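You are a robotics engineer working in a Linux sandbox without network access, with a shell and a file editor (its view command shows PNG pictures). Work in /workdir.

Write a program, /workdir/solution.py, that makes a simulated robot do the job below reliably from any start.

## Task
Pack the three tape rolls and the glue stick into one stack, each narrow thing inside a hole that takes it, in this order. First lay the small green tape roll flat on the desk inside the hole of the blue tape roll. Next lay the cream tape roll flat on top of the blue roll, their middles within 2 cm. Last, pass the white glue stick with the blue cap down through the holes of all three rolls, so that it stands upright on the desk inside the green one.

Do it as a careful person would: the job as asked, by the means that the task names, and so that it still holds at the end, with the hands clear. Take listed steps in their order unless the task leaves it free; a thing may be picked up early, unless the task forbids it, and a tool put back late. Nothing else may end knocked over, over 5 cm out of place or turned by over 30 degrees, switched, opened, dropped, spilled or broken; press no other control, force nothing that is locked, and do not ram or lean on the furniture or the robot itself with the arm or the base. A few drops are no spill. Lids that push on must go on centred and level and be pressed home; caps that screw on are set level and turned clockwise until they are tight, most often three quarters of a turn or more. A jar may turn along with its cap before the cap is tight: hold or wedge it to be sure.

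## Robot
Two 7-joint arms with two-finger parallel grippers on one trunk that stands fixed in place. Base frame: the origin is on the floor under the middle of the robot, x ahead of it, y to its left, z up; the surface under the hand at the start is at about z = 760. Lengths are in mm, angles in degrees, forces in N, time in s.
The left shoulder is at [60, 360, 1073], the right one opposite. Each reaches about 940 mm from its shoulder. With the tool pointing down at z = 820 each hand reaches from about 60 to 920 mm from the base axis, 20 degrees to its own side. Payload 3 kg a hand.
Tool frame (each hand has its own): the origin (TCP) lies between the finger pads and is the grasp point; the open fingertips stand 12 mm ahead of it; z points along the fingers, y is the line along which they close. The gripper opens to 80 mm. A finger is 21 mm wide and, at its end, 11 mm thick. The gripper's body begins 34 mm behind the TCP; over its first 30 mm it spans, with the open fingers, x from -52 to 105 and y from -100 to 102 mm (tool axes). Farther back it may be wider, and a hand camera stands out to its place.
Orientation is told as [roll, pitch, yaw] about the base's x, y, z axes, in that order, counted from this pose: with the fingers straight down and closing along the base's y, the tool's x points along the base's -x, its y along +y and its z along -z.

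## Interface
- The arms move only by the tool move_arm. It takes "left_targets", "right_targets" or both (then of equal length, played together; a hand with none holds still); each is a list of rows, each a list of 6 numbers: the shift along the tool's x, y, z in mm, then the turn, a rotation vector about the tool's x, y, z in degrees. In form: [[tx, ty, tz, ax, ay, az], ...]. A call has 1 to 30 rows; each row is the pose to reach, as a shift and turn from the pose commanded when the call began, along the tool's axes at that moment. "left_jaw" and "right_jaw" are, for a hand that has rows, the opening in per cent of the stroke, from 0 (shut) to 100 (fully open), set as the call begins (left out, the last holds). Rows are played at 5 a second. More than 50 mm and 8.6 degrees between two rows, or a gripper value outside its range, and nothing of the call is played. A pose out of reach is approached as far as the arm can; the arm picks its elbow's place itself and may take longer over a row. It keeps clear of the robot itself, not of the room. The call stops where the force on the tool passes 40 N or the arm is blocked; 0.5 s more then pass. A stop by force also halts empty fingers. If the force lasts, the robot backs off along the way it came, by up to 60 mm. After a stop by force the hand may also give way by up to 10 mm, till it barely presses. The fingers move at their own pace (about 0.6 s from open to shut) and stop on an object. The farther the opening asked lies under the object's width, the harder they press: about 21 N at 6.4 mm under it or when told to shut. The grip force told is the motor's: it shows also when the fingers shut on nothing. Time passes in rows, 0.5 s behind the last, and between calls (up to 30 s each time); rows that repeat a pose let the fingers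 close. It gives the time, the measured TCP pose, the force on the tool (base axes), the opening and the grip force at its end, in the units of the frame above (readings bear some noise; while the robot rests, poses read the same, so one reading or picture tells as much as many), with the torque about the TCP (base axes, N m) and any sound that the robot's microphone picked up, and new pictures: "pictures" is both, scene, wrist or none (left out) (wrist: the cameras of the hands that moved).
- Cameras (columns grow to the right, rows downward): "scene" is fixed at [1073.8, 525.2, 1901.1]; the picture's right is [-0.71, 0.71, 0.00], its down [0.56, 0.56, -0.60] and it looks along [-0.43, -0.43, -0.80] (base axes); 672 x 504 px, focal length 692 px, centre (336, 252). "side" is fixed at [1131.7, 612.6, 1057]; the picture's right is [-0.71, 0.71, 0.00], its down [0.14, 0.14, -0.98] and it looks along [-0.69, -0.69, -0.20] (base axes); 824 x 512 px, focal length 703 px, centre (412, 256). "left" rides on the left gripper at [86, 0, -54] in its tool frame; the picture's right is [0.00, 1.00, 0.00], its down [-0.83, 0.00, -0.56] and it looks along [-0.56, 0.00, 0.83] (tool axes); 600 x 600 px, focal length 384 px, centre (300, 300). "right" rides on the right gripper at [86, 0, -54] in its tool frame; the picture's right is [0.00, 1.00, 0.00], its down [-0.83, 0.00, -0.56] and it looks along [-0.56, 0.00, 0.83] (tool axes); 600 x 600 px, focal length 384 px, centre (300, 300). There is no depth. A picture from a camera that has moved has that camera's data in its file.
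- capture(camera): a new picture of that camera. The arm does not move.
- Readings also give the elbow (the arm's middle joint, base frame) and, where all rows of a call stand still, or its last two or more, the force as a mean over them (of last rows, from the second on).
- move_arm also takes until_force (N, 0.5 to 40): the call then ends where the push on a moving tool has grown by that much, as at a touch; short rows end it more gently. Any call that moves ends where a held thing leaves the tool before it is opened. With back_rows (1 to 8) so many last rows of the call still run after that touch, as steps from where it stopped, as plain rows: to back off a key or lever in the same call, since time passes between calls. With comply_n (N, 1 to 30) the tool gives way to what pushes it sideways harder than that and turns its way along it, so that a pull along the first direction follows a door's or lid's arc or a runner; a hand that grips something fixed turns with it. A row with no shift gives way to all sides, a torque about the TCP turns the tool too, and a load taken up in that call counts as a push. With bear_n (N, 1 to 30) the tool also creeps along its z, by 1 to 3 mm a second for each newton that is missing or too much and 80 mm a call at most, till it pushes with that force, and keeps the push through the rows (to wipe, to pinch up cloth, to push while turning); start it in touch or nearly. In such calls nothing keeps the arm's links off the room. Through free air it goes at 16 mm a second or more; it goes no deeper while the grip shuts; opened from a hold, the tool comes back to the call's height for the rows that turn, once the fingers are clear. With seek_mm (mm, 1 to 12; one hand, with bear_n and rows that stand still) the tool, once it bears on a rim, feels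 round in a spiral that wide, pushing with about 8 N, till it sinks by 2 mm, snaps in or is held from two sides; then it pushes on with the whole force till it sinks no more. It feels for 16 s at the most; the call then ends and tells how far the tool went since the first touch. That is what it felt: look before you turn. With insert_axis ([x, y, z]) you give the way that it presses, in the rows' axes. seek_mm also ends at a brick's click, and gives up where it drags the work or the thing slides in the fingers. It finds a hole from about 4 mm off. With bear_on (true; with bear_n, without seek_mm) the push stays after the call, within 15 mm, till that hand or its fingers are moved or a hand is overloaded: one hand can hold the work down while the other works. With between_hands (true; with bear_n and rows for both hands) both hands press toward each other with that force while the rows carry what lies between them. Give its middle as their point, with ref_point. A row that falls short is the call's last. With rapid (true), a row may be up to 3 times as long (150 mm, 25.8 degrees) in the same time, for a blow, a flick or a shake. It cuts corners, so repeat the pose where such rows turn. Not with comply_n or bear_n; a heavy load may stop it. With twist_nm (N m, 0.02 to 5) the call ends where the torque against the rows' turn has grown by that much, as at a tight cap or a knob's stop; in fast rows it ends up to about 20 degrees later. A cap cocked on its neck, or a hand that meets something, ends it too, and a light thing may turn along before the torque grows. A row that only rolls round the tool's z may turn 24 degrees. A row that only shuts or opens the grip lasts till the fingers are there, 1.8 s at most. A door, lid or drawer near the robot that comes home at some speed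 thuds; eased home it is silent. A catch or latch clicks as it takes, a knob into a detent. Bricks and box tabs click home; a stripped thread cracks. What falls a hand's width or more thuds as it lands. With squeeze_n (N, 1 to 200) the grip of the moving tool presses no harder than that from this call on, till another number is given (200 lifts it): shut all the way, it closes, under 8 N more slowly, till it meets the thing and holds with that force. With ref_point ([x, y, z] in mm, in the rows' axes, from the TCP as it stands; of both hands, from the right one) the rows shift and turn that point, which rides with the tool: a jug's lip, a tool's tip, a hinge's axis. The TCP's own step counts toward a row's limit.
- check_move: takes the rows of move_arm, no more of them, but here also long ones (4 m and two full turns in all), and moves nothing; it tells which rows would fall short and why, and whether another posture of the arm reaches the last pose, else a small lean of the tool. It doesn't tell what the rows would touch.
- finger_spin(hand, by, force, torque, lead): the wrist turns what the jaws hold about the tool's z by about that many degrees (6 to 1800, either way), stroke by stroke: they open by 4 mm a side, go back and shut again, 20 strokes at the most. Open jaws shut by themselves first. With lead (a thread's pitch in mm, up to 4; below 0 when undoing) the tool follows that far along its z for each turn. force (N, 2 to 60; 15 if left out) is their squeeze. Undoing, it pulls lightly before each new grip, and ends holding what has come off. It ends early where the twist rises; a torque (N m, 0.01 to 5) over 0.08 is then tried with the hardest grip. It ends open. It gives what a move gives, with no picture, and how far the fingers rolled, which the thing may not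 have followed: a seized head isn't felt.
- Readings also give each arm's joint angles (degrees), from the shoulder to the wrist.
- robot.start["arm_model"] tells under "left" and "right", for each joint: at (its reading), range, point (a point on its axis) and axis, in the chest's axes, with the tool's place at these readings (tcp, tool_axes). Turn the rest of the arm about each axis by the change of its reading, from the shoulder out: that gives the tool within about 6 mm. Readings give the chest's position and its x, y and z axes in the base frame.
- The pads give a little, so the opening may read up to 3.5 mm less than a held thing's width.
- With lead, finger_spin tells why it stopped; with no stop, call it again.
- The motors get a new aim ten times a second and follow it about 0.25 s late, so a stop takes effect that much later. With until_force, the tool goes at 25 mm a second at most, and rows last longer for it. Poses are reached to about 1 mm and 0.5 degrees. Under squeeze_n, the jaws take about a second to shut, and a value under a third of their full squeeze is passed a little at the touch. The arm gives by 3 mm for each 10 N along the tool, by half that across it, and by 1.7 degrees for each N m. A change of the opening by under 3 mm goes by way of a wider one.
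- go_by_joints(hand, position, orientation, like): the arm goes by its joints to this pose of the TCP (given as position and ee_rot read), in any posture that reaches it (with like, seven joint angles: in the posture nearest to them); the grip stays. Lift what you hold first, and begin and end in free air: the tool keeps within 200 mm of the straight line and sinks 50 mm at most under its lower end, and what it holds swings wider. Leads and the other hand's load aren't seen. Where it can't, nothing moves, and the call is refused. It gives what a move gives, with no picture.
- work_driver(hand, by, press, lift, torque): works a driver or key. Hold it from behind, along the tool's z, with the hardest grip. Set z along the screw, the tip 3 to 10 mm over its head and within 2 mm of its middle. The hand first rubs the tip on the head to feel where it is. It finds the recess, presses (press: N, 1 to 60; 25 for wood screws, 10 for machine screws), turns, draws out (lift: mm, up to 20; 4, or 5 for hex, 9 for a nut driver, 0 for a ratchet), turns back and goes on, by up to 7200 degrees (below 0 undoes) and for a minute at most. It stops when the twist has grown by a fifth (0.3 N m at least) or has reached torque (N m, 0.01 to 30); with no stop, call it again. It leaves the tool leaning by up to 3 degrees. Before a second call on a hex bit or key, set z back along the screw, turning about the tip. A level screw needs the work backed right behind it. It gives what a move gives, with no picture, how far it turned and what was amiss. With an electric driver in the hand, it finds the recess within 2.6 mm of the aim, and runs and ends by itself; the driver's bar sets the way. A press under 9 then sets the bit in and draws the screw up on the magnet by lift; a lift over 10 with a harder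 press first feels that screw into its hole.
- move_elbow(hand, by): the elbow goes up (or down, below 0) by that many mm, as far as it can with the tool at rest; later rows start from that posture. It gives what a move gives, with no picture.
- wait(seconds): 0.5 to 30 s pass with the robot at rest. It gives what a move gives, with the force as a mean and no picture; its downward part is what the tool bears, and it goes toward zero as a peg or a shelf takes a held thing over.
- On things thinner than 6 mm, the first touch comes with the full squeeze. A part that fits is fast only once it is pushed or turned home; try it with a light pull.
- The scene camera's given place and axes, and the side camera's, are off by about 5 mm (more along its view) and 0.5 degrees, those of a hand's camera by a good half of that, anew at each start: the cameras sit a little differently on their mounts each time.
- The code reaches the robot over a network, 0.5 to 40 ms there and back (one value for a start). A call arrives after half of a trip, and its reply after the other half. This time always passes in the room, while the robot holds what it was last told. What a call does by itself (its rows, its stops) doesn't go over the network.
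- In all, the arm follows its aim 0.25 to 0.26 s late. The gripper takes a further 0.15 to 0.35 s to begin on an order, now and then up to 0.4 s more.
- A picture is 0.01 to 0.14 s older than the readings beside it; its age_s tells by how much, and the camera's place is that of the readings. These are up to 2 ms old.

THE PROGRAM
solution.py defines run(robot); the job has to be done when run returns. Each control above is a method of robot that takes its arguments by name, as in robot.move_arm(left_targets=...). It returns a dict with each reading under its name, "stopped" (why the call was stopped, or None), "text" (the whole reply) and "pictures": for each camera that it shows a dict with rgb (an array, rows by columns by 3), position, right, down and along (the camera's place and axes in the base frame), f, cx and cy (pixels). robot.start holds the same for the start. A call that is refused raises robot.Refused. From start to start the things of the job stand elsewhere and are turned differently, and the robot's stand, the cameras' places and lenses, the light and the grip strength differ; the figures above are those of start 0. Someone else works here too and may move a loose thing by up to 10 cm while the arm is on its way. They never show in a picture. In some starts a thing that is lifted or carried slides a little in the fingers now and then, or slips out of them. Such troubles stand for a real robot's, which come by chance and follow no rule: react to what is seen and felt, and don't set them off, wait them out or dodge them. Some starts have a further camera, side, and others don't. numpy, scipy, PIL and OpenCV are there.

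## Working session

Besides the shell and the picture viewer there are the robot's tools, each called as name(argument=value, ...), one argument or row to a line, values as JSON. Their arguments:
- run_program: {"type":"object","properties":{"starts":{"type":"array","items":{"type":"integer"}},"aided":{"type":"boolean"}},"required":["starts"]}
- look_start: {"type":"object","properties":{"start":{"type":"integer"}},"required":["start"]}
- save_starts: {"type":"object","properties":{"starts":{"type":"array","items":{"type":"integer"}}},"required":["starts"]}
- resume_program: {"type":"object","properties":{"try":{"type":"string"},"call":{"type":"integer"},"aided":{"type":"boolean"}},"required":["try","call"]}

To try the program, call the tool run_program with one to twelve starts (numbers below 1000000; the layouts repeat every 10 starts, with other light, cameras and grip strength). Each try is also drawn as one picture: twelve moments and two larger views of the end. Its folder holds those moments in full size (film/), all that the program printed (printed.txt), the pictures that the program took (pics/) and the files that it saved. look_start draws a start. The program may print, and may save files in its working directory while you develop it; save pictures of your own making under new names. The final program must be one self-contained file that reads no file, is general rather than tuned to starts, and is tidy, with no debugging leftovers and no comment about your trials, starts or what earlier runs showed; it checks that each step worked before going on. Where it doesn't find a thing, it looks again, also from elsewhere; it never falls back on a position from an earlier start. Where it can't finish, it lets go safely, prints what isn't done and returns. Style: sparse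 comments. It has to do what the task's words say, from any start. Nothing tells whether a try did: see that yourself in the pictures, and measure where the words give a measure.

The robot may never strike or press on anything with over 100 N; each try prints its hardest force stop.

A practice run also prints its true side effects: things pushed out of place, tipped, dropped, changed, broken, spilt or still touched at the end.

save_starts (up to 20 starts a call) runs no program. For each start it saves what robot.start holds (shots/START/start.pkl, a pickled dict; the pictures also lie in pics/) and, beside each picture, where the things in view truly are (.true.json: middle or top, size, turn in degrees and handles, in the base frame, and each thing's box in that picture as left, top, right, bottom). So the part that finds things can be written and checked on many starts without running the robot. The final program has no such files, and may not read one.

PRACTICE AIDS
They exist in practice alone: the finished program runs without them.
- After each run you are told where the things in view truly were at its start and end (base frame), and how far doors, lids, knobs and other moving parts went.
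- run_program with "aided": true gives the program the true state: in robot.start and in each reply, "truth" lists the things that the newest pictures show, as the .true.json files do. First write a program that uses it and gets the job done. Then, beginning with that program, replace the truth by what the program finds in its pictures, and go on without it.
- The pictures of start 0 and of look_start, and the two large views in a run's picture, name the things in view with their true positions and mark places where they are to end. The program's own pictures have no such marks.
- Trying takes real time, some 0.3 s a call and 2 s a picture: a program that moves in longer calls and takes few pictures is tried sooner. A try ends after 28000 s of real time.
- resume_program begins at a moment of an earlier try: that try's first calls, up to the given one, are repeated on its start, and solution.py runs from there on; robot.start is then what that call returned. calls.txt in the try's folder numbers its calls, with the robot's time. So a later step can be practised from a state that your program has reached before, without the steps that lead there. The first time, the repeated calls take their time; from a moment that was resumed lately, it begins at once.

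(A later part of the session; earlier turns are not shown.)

View /workdir/pics/scenes_a.png

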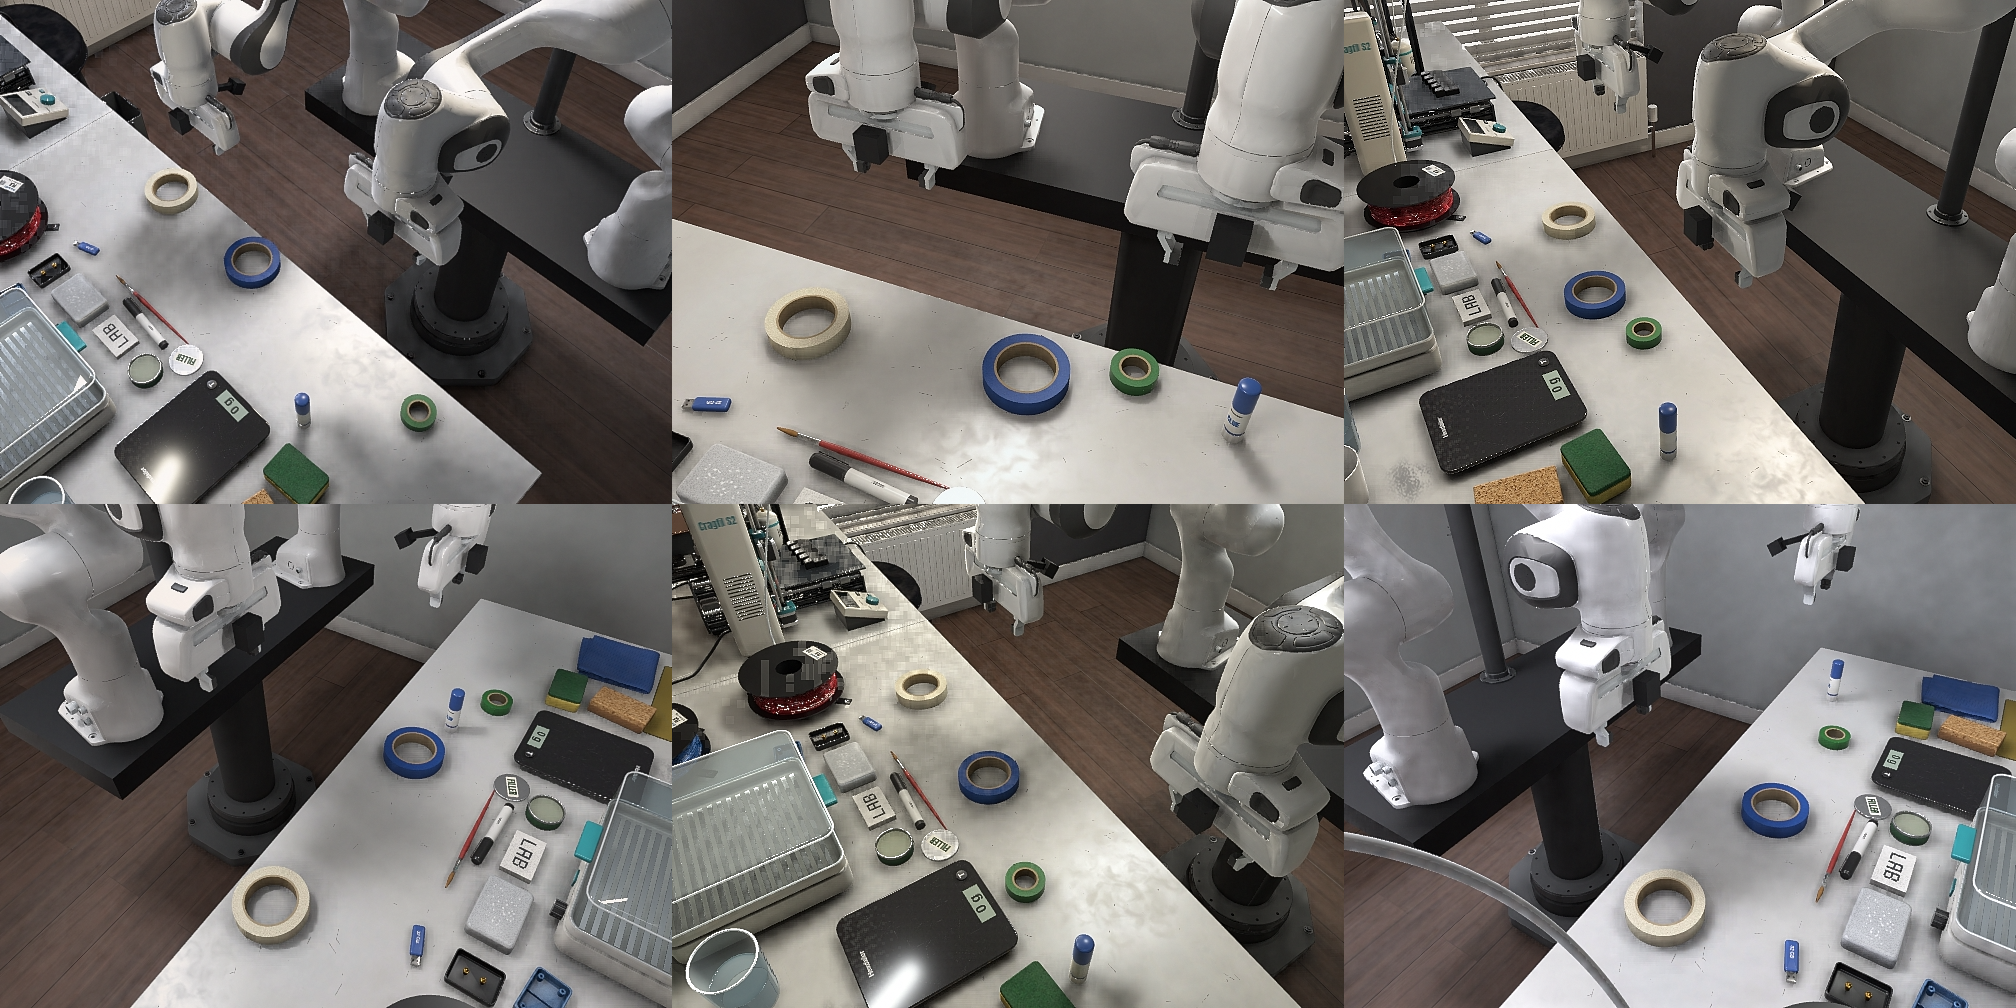

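View /workdir/pics/scenes_b.png

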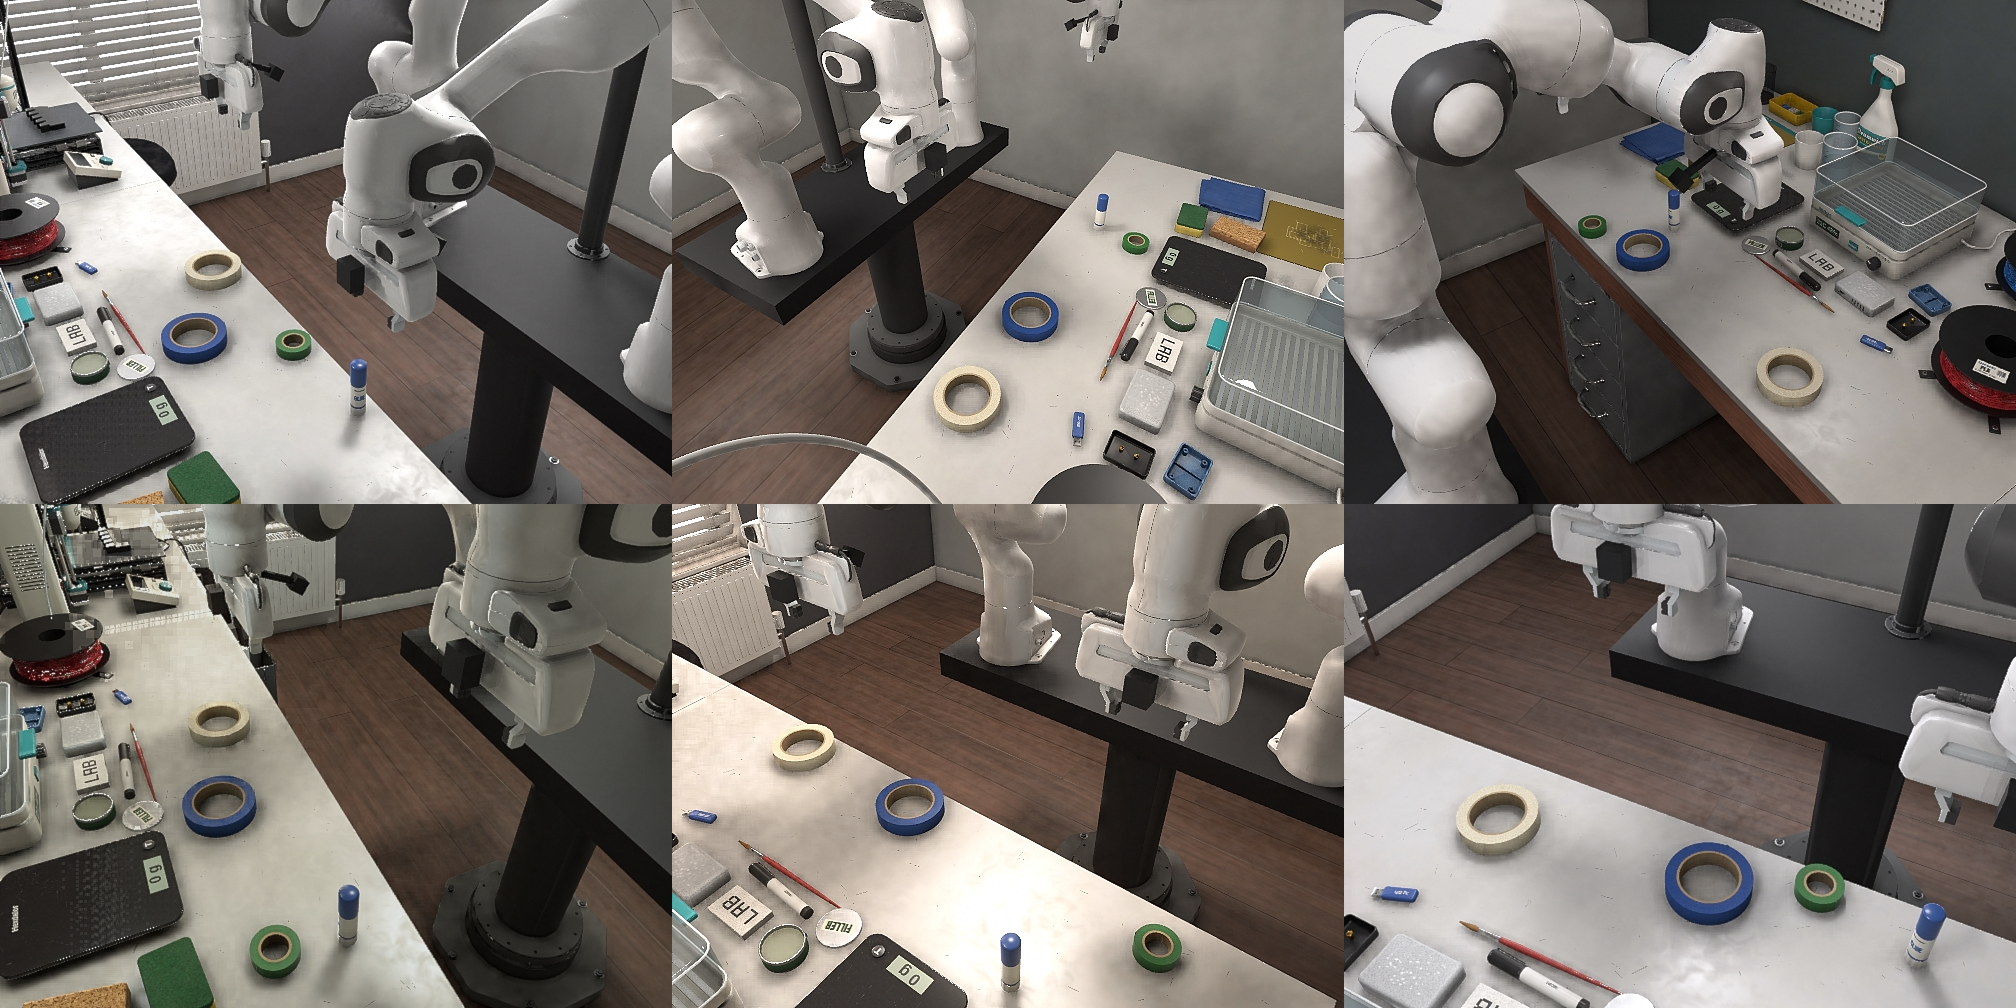

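```bash
cd /workdir; python3 - <<'E'
from PIL import Image
for cam in ('left','right'):
    W=Image.new('RGB',(400*5,400*4))
    for s in range(20):
        W.paste(Image.open(f'/workdir/shots/{s}/pics/000_{cam}.png').convert('RGB').resize((400,400)),((s%5)*400,(s//5)*400))
    W.save(f'/workdir/pics/{cam}s.png')
E
```

```text
(no output)
```

View /workdir/pics/lefts.png

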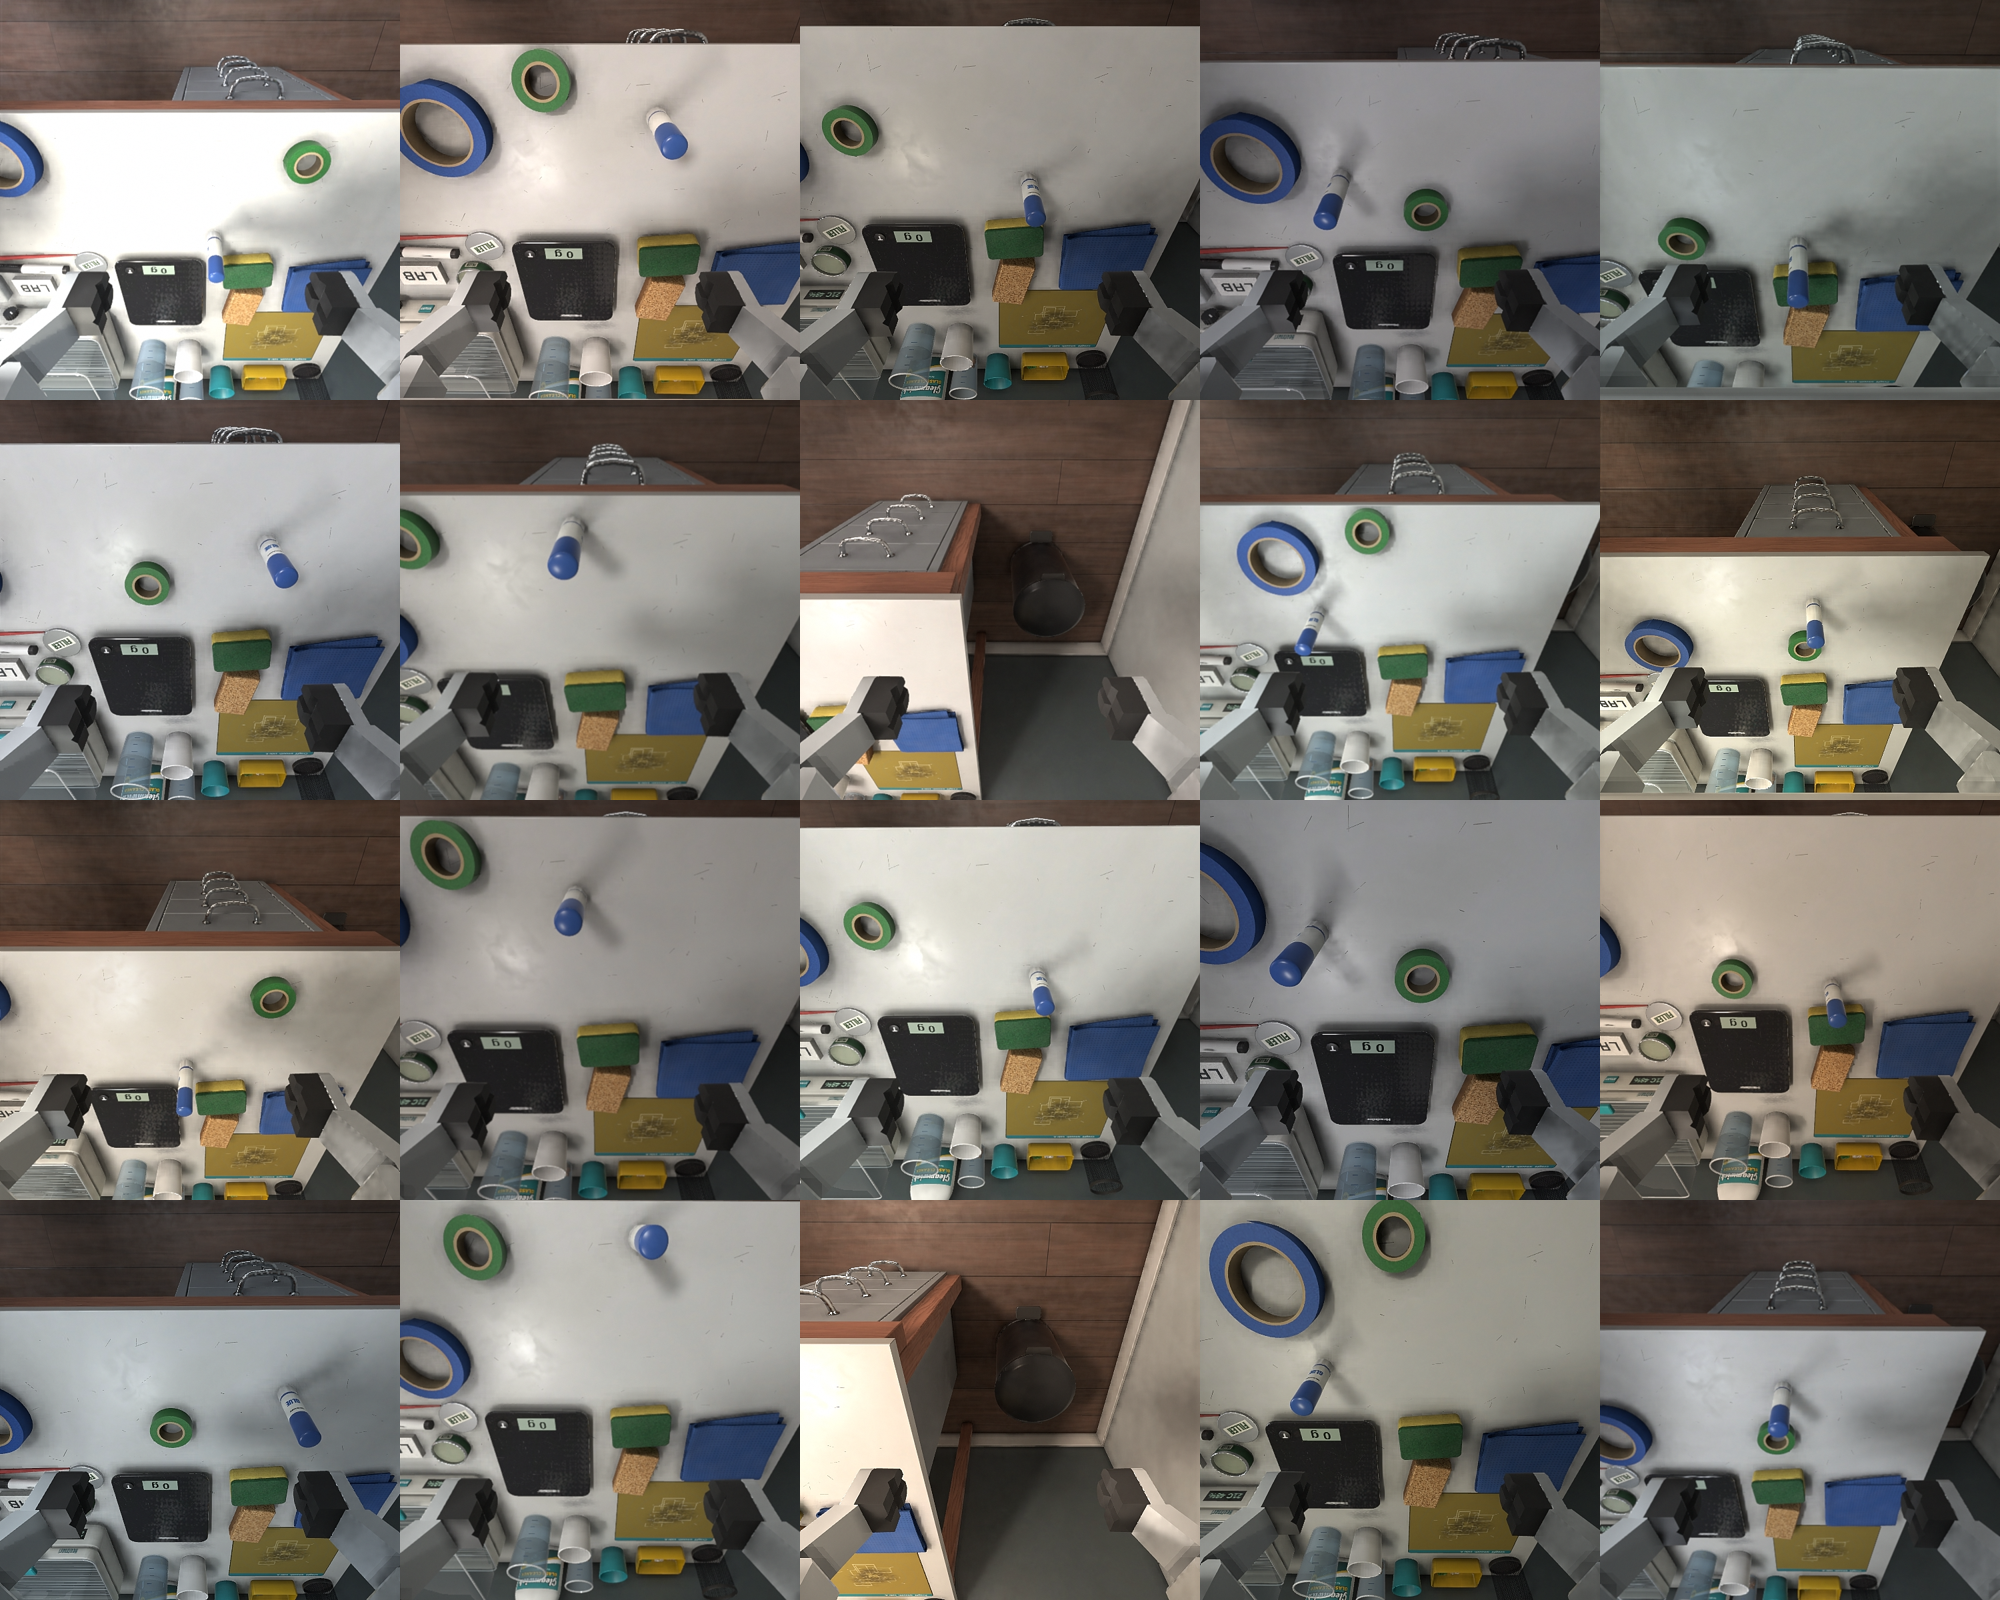

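View /workdir/pics/rights.png

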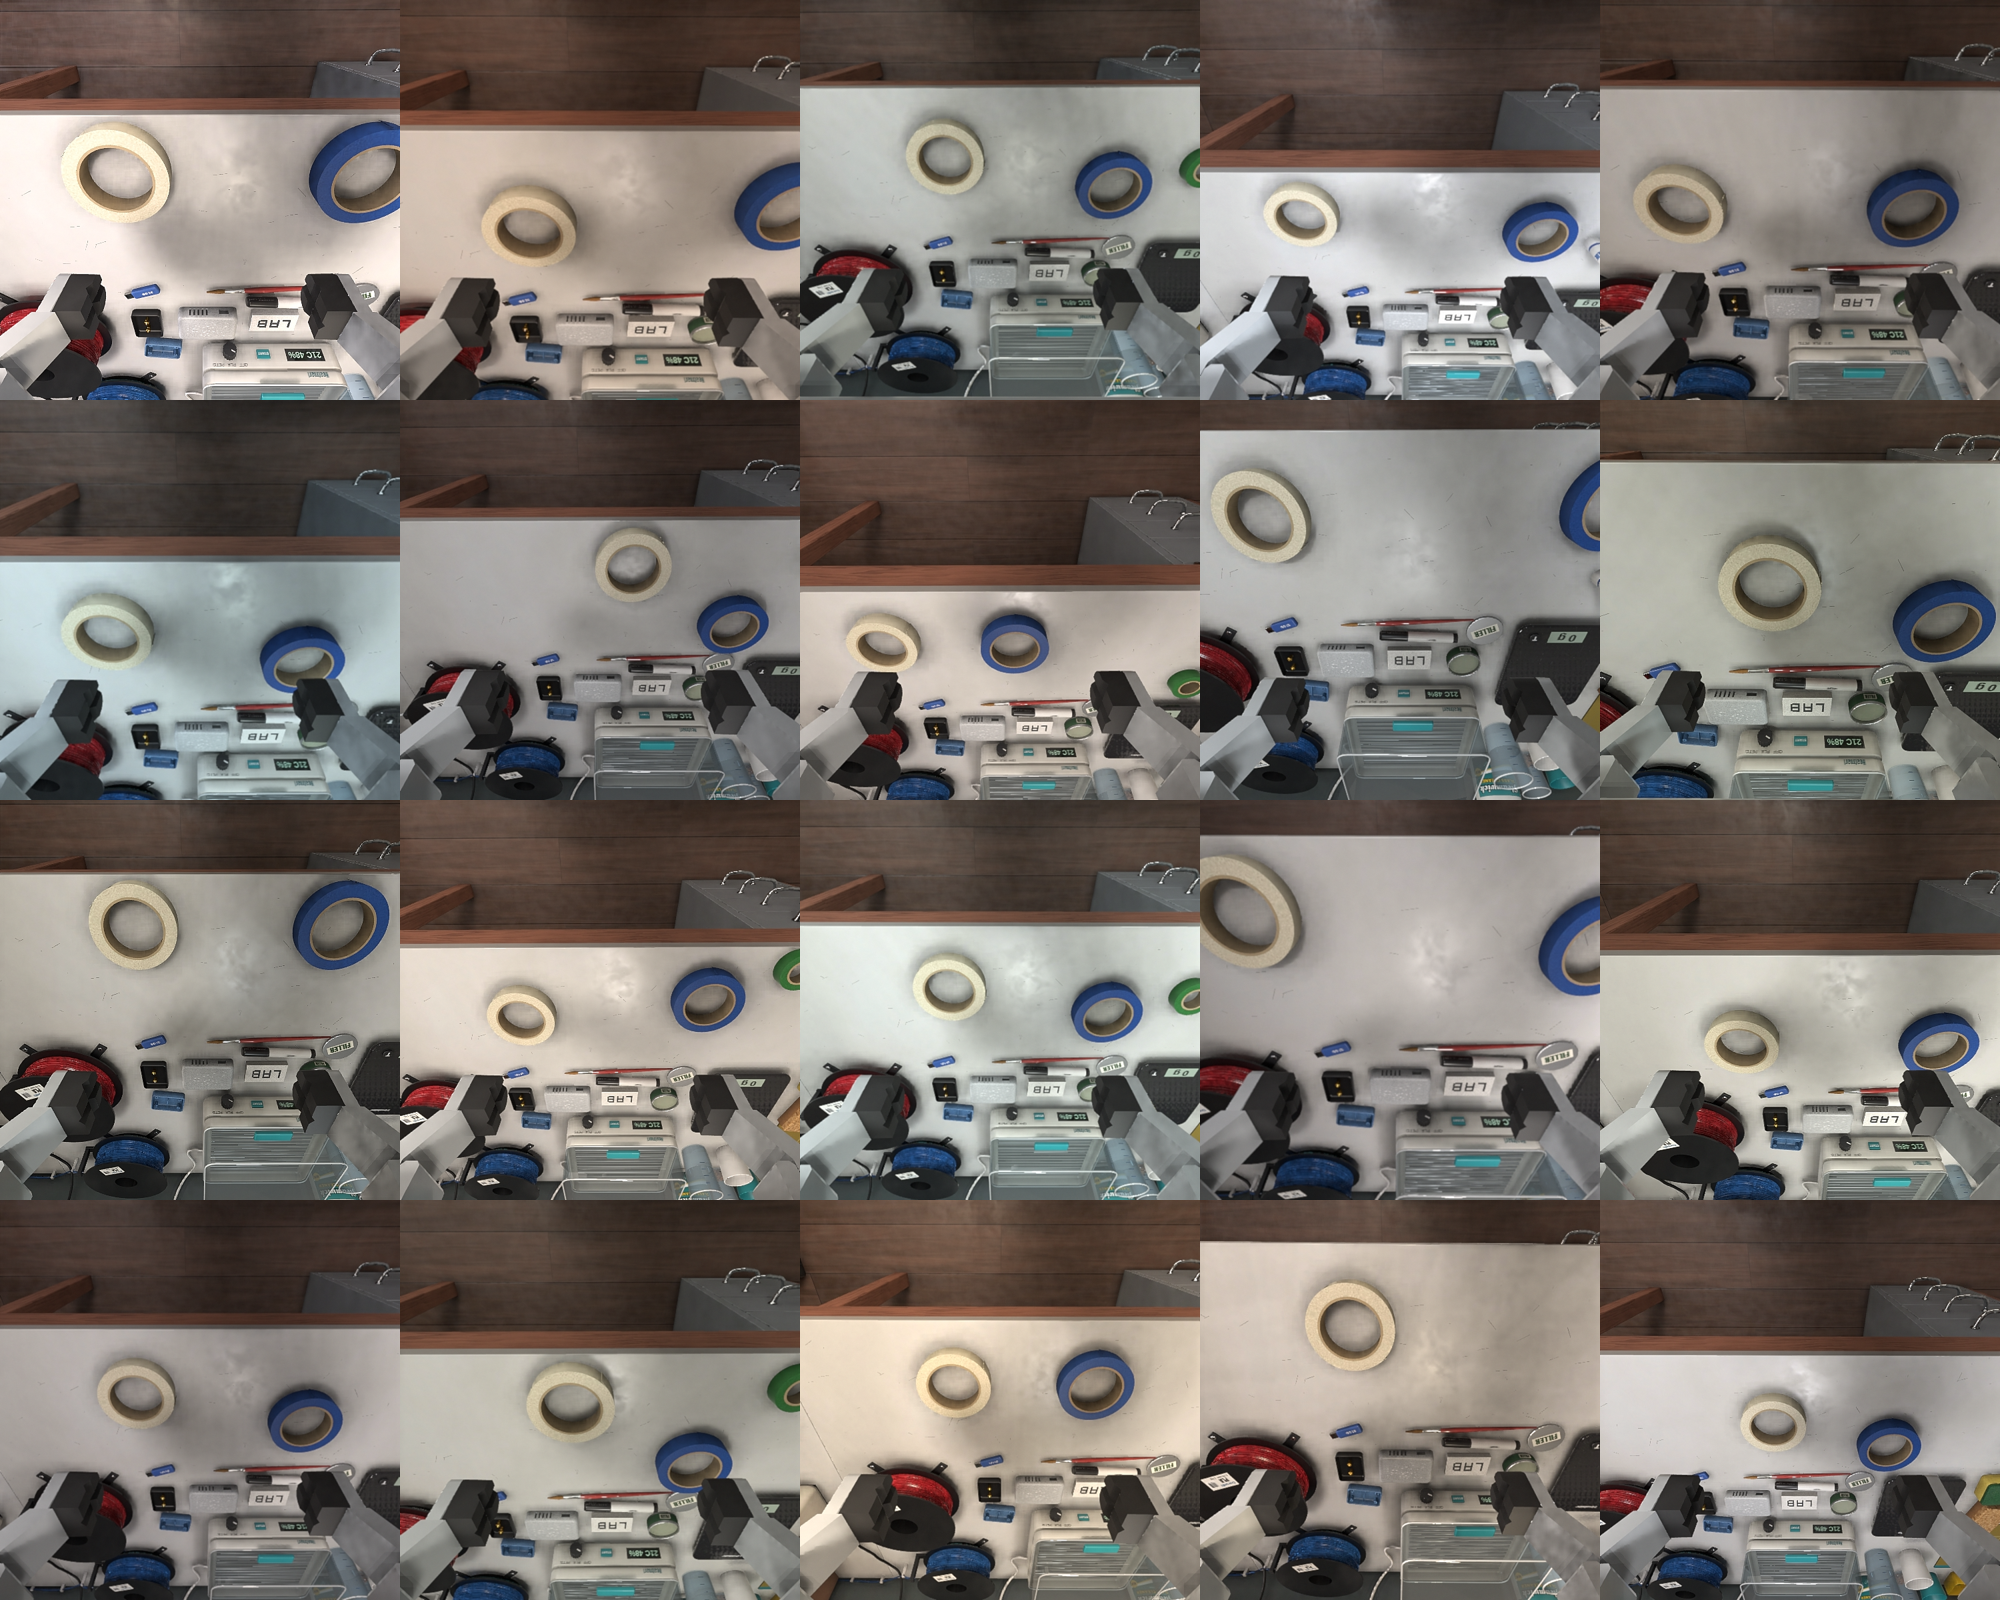

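```bash
cd /workdir; cat > rect.py <<'E'
import pickle,numpy as np,cv2
def proj(p,P):
    d=P-np.array(p['position']); z=d@np.array(p['along'])
    return np.stack([p['cx']+p['f']*(d@np.array(p['right']))/z,p['cy']+p['f']*(d@np.array(p['down']))/z],-1)
def rect(p,c,z,half,res):
    n=int(2*half/res); g=(np.arange(n)-n/2+.5)*res
    X,Y=np.meshgrid(g,g,indexing='ij')
    P=np.stack([c[0]+X,c[1]+Y,np.full_like(X,z)],-1)
    uv=proj(p,P).astype(np.float32)-.5
    return cv2.remap(p['rgb'],uv[...,0],uv[...,1],cv2.INTER_CUBIC)
if __name__=='__main__':
    out=[]
    for s,cam,c,z,h in [(18,'left',(585,-19),785,70),(1,'left',(541,46),779,35),(13,'left',(694,62),779,35),(0,'right',(619,-430),785,70),(18,'right',(600,-455),785,70),(16,'left',(551,-36),779,35)]:
        p=pickle.load(open(f'shots/{s}/start.pkl','rb'))['pictures'][cam]
        im=rect(p,c,z,h,h/300).copy()
        for k in range(-h,h+1,5):
            x=int(300+k*300/h)
            cv2.line(im,(x,295),(x,305 if k%10 else 315),(255,0,0),1);cv2.line(im,(295,x),(305 if k%10 else 315,x),(255,0,0),1)
        out.append(im)
    cv2.imwrite('pics/rect.png',np.vstack([np.hstack(out[:3]),np.hstack(out[3:])])[...,::-1])
E
python3 rect.py
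```

```text
(no output)
```

View /workdir/pics/rect.png

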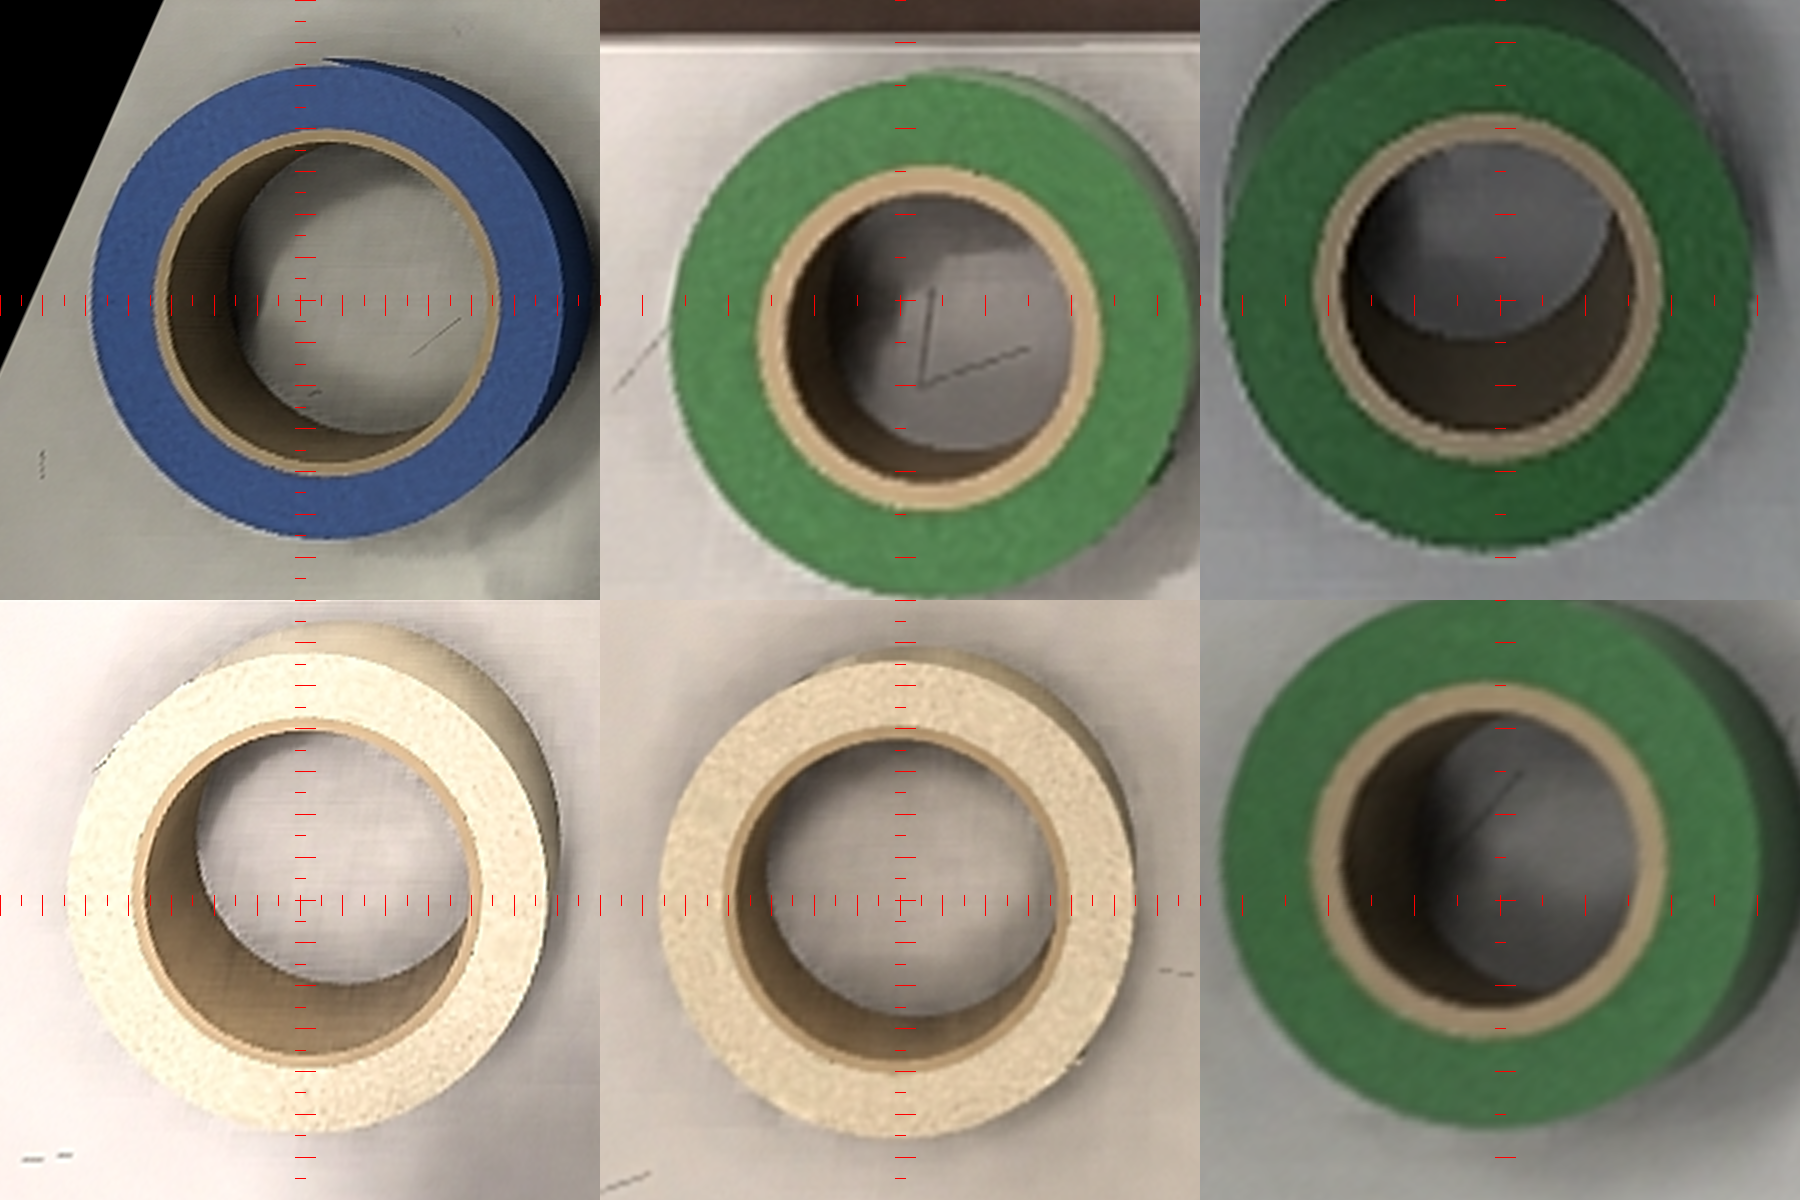

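```bash
cd /workdir; cat > base.py <<'E'
import numpy as np, pickle
from scipy.spatial.transform import Rotation as Rot
R0=np.diag([-1.,1,-1])
def ori(yaw,pitch=0,roll=0): return Rot.from_euler('xyz',[roll,pitch,yaw],degrees=True).as_matrix()@R0
class B:
    def __init__(s,robot): s.r=robot; s.st=robot.start; s.n=0
    def pose(s,h):
        return np.array(s.st[h+'_position']),Rot.from_euler('xyz',s.st[h+'_ee_rot'],degrees=True).as_matrix()@R0
    def rows(s,h,p,R,step=35,ang=7,hold=0):
        p0,Ra=s.pose(h); R=Ra if R is None else R
        d=Ra.T@(np.array(p,float)-p0); w=Rot.from_matrix(Ra.T@R).as_rotvec(degrees=True)
        n=int(max(1,np.ceil(np.linalg.norm(d)/step),np.ceil(np.linalg.norm(w)/ang)))
        return [list(map(float,np.r_[d,w]*min(1,(i+1)/n))) for i in range(n+hold)]
    def go(s,h,p,R=None,jaw=None,step=35,hold=0,tag='',**k):
        if jaw is not None: k[h+'_jaw']=jaw
        s.st=s.r.move_arm(**{h+'_targets':s.rows(h,p,R,step,hold=hold)},**k)
        t=s.st
        print(tag,h,'t',t['t'],'aim',np.round(p,1),'got',t[h+'_position'],t[h+'_ee_rot'],'F',t[h+'_wrist_force'],t[h+'_torque'],'gap',t[h+'_finger_gap'],t[h+'_finger_force'],t['stopped'])
        return t
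    def save(s,name,d=None):
        pickle.dump(d or s.st,open(name+'.pkl','wb'))
E
cat base.py > solution.py; cat >> solution.py <<'E'
def run(robot):
    b=B(robot)
    T={t['name']:t for t in robot.start['truth']}
    g=np.array(T['insulating tape']['centre'])
    r=robot.check_move(left_targets=b.rows('left',[700,-300,780],None,step=100)); print(r)
    r=robot.check_move(left_targets=b.rows('left',[600,100,780],None,step=1000)); print(r)
    b.go('left',[g[0],g[1],850],ori(0),jaw=0,pictures='both'); print(b.st['text'])
    b.go('right',[560,60,850],ori(90),jaw=100,pictures='wrist')
    b.go('left',[g[0],g[1],800],ori(0))
    b.go('left',[g[0],g[1],777],ori(0),until_force=5,step=5,pictures='both')
    for j in (10,15,20,30,50):
        b.go('left',[g[0],g[1],777],ori(0),jaw=j,hold=3)
    print(b.st['text'])
    b.go('left',[g[0],g[1],850],ori(0),step=15,pictures='both'); print(b.st['text'])
    print([t for t in b.st['truth'] if 'insul' in t['name']])
    robot.capture(camera='right'); robot.capture(camera='side')
    b.st=robot.wait(seconds=5); print(b.st['text'])
    b.go('left',[g[0],g[1]-30,850],ori(90),pictures='both')
    print([t for t in b.st['truth'] if 'insul' in t['name']])
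    robot.capture(camera='right')
    b.go('left',[g[0],g[1],790],ori(0))
    b.go('left',[g[0],g[1],765],ori(0),until_force=4,step=4); print(b.st['text'])
    b.go('left',b.pose('left')[0],jaw=0,hold=3)
    b.go('left',[g[0],g[1],900],ori(0),pictures='both')
    print([t for t in b.st['truth'] if 'insul' in t['name']])
    b.go('right',[560,-100,1000],ori(0,-30),jaw=100)
    b.go('left',[660,100,1030],ori(0),jaw=20)
    b.go('right',[640,-60,1000],ori(90,-50),jaw=100,pictures='both')
    robot.capture(camera='right')
    b.go('left',[660,100,1030],ori(90),jaw=20)
    robot.capture(camera='right')
E
```

```text
(no output)
```

run_program(
  starts=[0],
  aided=true,
)

```text
start 0: the program ran to its end; ended at 45 s after 27 calls; force stops 0; side effects: insulating tape was dropped, not set down; picture: runs/002_start0/film.png
truly, at the start (base frame, mm): insulating tape middle [626.0, 286.0, 769.0], turned 1.0 degrees; desk top top [950.0, -150.0, 760.0], turned -90.0 degrees; masking tape middle [619.0, -430.0, 772.0], turned -31.0 degrees; masking tape middle [620.0, -161.0, 772.0], turned -90.0 degrees; glue stick middle [777.0, 155.0, 808.0], turned 9.0 degrees; usb stick middle [835.0, -435.0, 764.0], turned -70.0 degrees; art brush middle [828.0, -220.0, 765.0], turned -88.0 degrees; marker pen middle [855.0, -200.0, 769.0], turned -93.0 degrees; printed enclosure middle [915.0, -330.0, 771.0], turned -90.0 degrees; brass nozzle middle [907.0, -435.0, 769.0], turned -90.0 degrees; nozzle dish middle [920.0, -435.0, 767.0], turned 0.0 degrees; printed plaque middle [912.0, -215.0, 767.0], turned -90.0 degrees; brass nozzle middle [931.0, -435.0, 769.0], turned -90.0 degrees; sponge middle [855.0, 220.0, 776.0]; filler tin lid middle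 [848.0, -85.0, 762.0], turned -65.0 degrees; bench scale tare button middle [849.0, -5.0, 779.0], slid to -0.0 (shut 0.0, open 2.0)
truly, at the end (base frame, mm): insulating tape middle [610.0, 249.0, 769.0], turned -33.0 degrees; desk top top [950.0, -150.0, 760.0], turned -90.0 degrees; masking tape middle [619.0, -430.0, 772.0], turned -31.0 degrees; masking tape middle [620.0, -161.0, 772.0], turned -90.0 degrees; glue stick middle [777.0, 155.0, 808.0], turned 9.0 degrees; bench scale tare button middle [849.0, -5.0, 779.0], slid to -0.0 (shut 0.0, open 2.0); filler tin lid middle [848.0, -85.0, 762.0], turned -65.0 degrees; sponge middle [855.0, 220.0, 776.0]; marker pen middle [855.0, -200.0, 769.0], turned -93.0 degrees; art brush middle [828.0, -220.0, 765.0], turned -88.0 degrees; filler tin middle [915.0, -115.0, 771.0], turned -90.0 degrees; bench scale middle [935.0, 50.0, 769.0], turned -90.0 degrees; printed plaque middle [912.0, -215.0, 767.0], turned -90.0 degrees; sanding block middle [965.0, 220.0, 776.0], turned -10.0 degrees; printed enclosure middle [915.0, -330.0, 771.0], turned -90.0 degrees
truly, parts that move: bench scale tare button slides from 0 (shut) to 2 (open) mm: -0 at the start, -0 to -0 on the way, -0 at the end; top cabinet drawer slides from 0 (shut) to 335 (open) mm: 0 at the start, 0 to 0 on the way, 0 at the end; second cabinet drawer slides from 0 (shut) to 335 (open) mm: 0 at the start, 0 to 0 on the way, 0 at the end
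.2] F [-0.3, 0.0, -0.8] [-0.01, -0.02, -0.04] gap 10.8 0.1 None
[{'name': 'insulating tape', 'centre': [626.0, 257.0, 843.0], 'size': [62.0, 62.0, 19.0], 'yaw': 91.0, 'tilt': 0, 'foot_top_z': [833.0, 853.0]}]
 left t 28.3 aim [626. 286. 790.] got [625.4, 285.3, 791.5] [-0.1, 0.0, -0.5] F [0.0, -1.2, 0.8] [0.03, 0.02, -0.01] gap 11.1 0.1 None
 left t 30.0 aim [626. 286. 765.] got [626.4, 285.5, 776.1] [-0.1, 0.0, -0.2] F [-1.2, -0.8, -0.8] [0.01, -0.02, -0.03] gap 11.1 0.1 stopped in row 6 (left hand): the force on the tool changed by as much as was asked; the commanded pose now lies on the row's line, as far along as the tool got
t: 30.0
left_position: [626.4, 285.5, 776.1]
left_ee_rot: [-0.1, 0.0, -0.2]
left_wrist_force: [-1.2, -0.8, -0.8]
left_torque: [0.01, -0.02, -0.03]
left_finger_gap: 11.1
left_finger_force: 0.1
left_joint angles: [6.2, 33.1, 1.1, 121.1, -1.1, 25.8, 8.0]
left_elbow: [297.5, 333.0, 1291.4]
right_position: [561.2, 58.0, 850.8]
right_ee_rot: [-0.2, -0.1, 89.9]
right_wrist_force: [-0.2, -1.2, 1.0]
right_torque: [0.0, -0.01, -0.02]
right_finger_gap: 80.0
right_finger_force: 0.1
right_joint angles: [22.4, 36.0, 19.0, 103.5, -16.3, 43.0, -39.9]
right_elbow: [279.1, -242.4, 1284.6]
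left joints allow a turn about the tool's z of: [250.0, -100.0]
chest position: [0.0, 0.2, 1073.1]
chest axes: [[1.0, 0.0, 0.0], [0.0, 1.0, 0.0], [0.0, 0.0, 1.0]]
stopped in row 6 (left hand): the force on the tool changed by as much as was asked; the commanded pose now lies on the row's line, as far along as the tool got
 left t 31.6 aim [626.4 285.5 776.1] got [626.3, 285.6, 776.1] [-0.1, 0.0, -0.1] F [0.5, 0.4, 0.2] [0.01, 0.01, -0.01] gap 0.0 16.5 None
 left t 32.9 aim [626. 286. 900.] got [625.4, 285.7, 901.7] [-0.1, 0.0, 0.0] F [0.1, 0.1, -1.8] [0.02, 0.02, -0.02] gap 0.0 16.5 None
[{'name': 'insulating tape', 'centre': [626.0, 291.0, 895.0], 'size': [62.0, 62.0, 19.0], 'yaw': 0.0, 'tilt': 0, 'foot_top_z': [886.0, 905.0]}]
 right t 36.3 aim [ 560 -100 1000] got [560.7, -101.4, 1000.8] [0.1, -30.1, -0.2] F [0.7, -0.8, 0.0] [-0.05, 0.01, 0.0] gap 80.0 0.0 None
 left t 38.3 aim [ 660  100 1030] got [661.3, 101.6, 1028.4] [0.2, 0.0, 0.1] F [0.1, 0.1, 0.5] [0.04, 0.02, -0.01] gap 15.8 0.1 None
 right t 41.8 aim [ 640  -60 1000] got [639.3, -58.6, 999.5] [-0.3, -49.9, 90.3] F [-0.8, 0.5, 0.2] [0.01, -0.03, -0.02] gap 80.0 0.1 None
 left t 45.0 aim [ 660  100 1030] got [658.9, 98.7, 1029.1] [0.1, 0.0, 90.2] F [0.3, 0.0, 0.2] [-0.01, -0.02, -0.04] gap 15.8 0.1 None
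```

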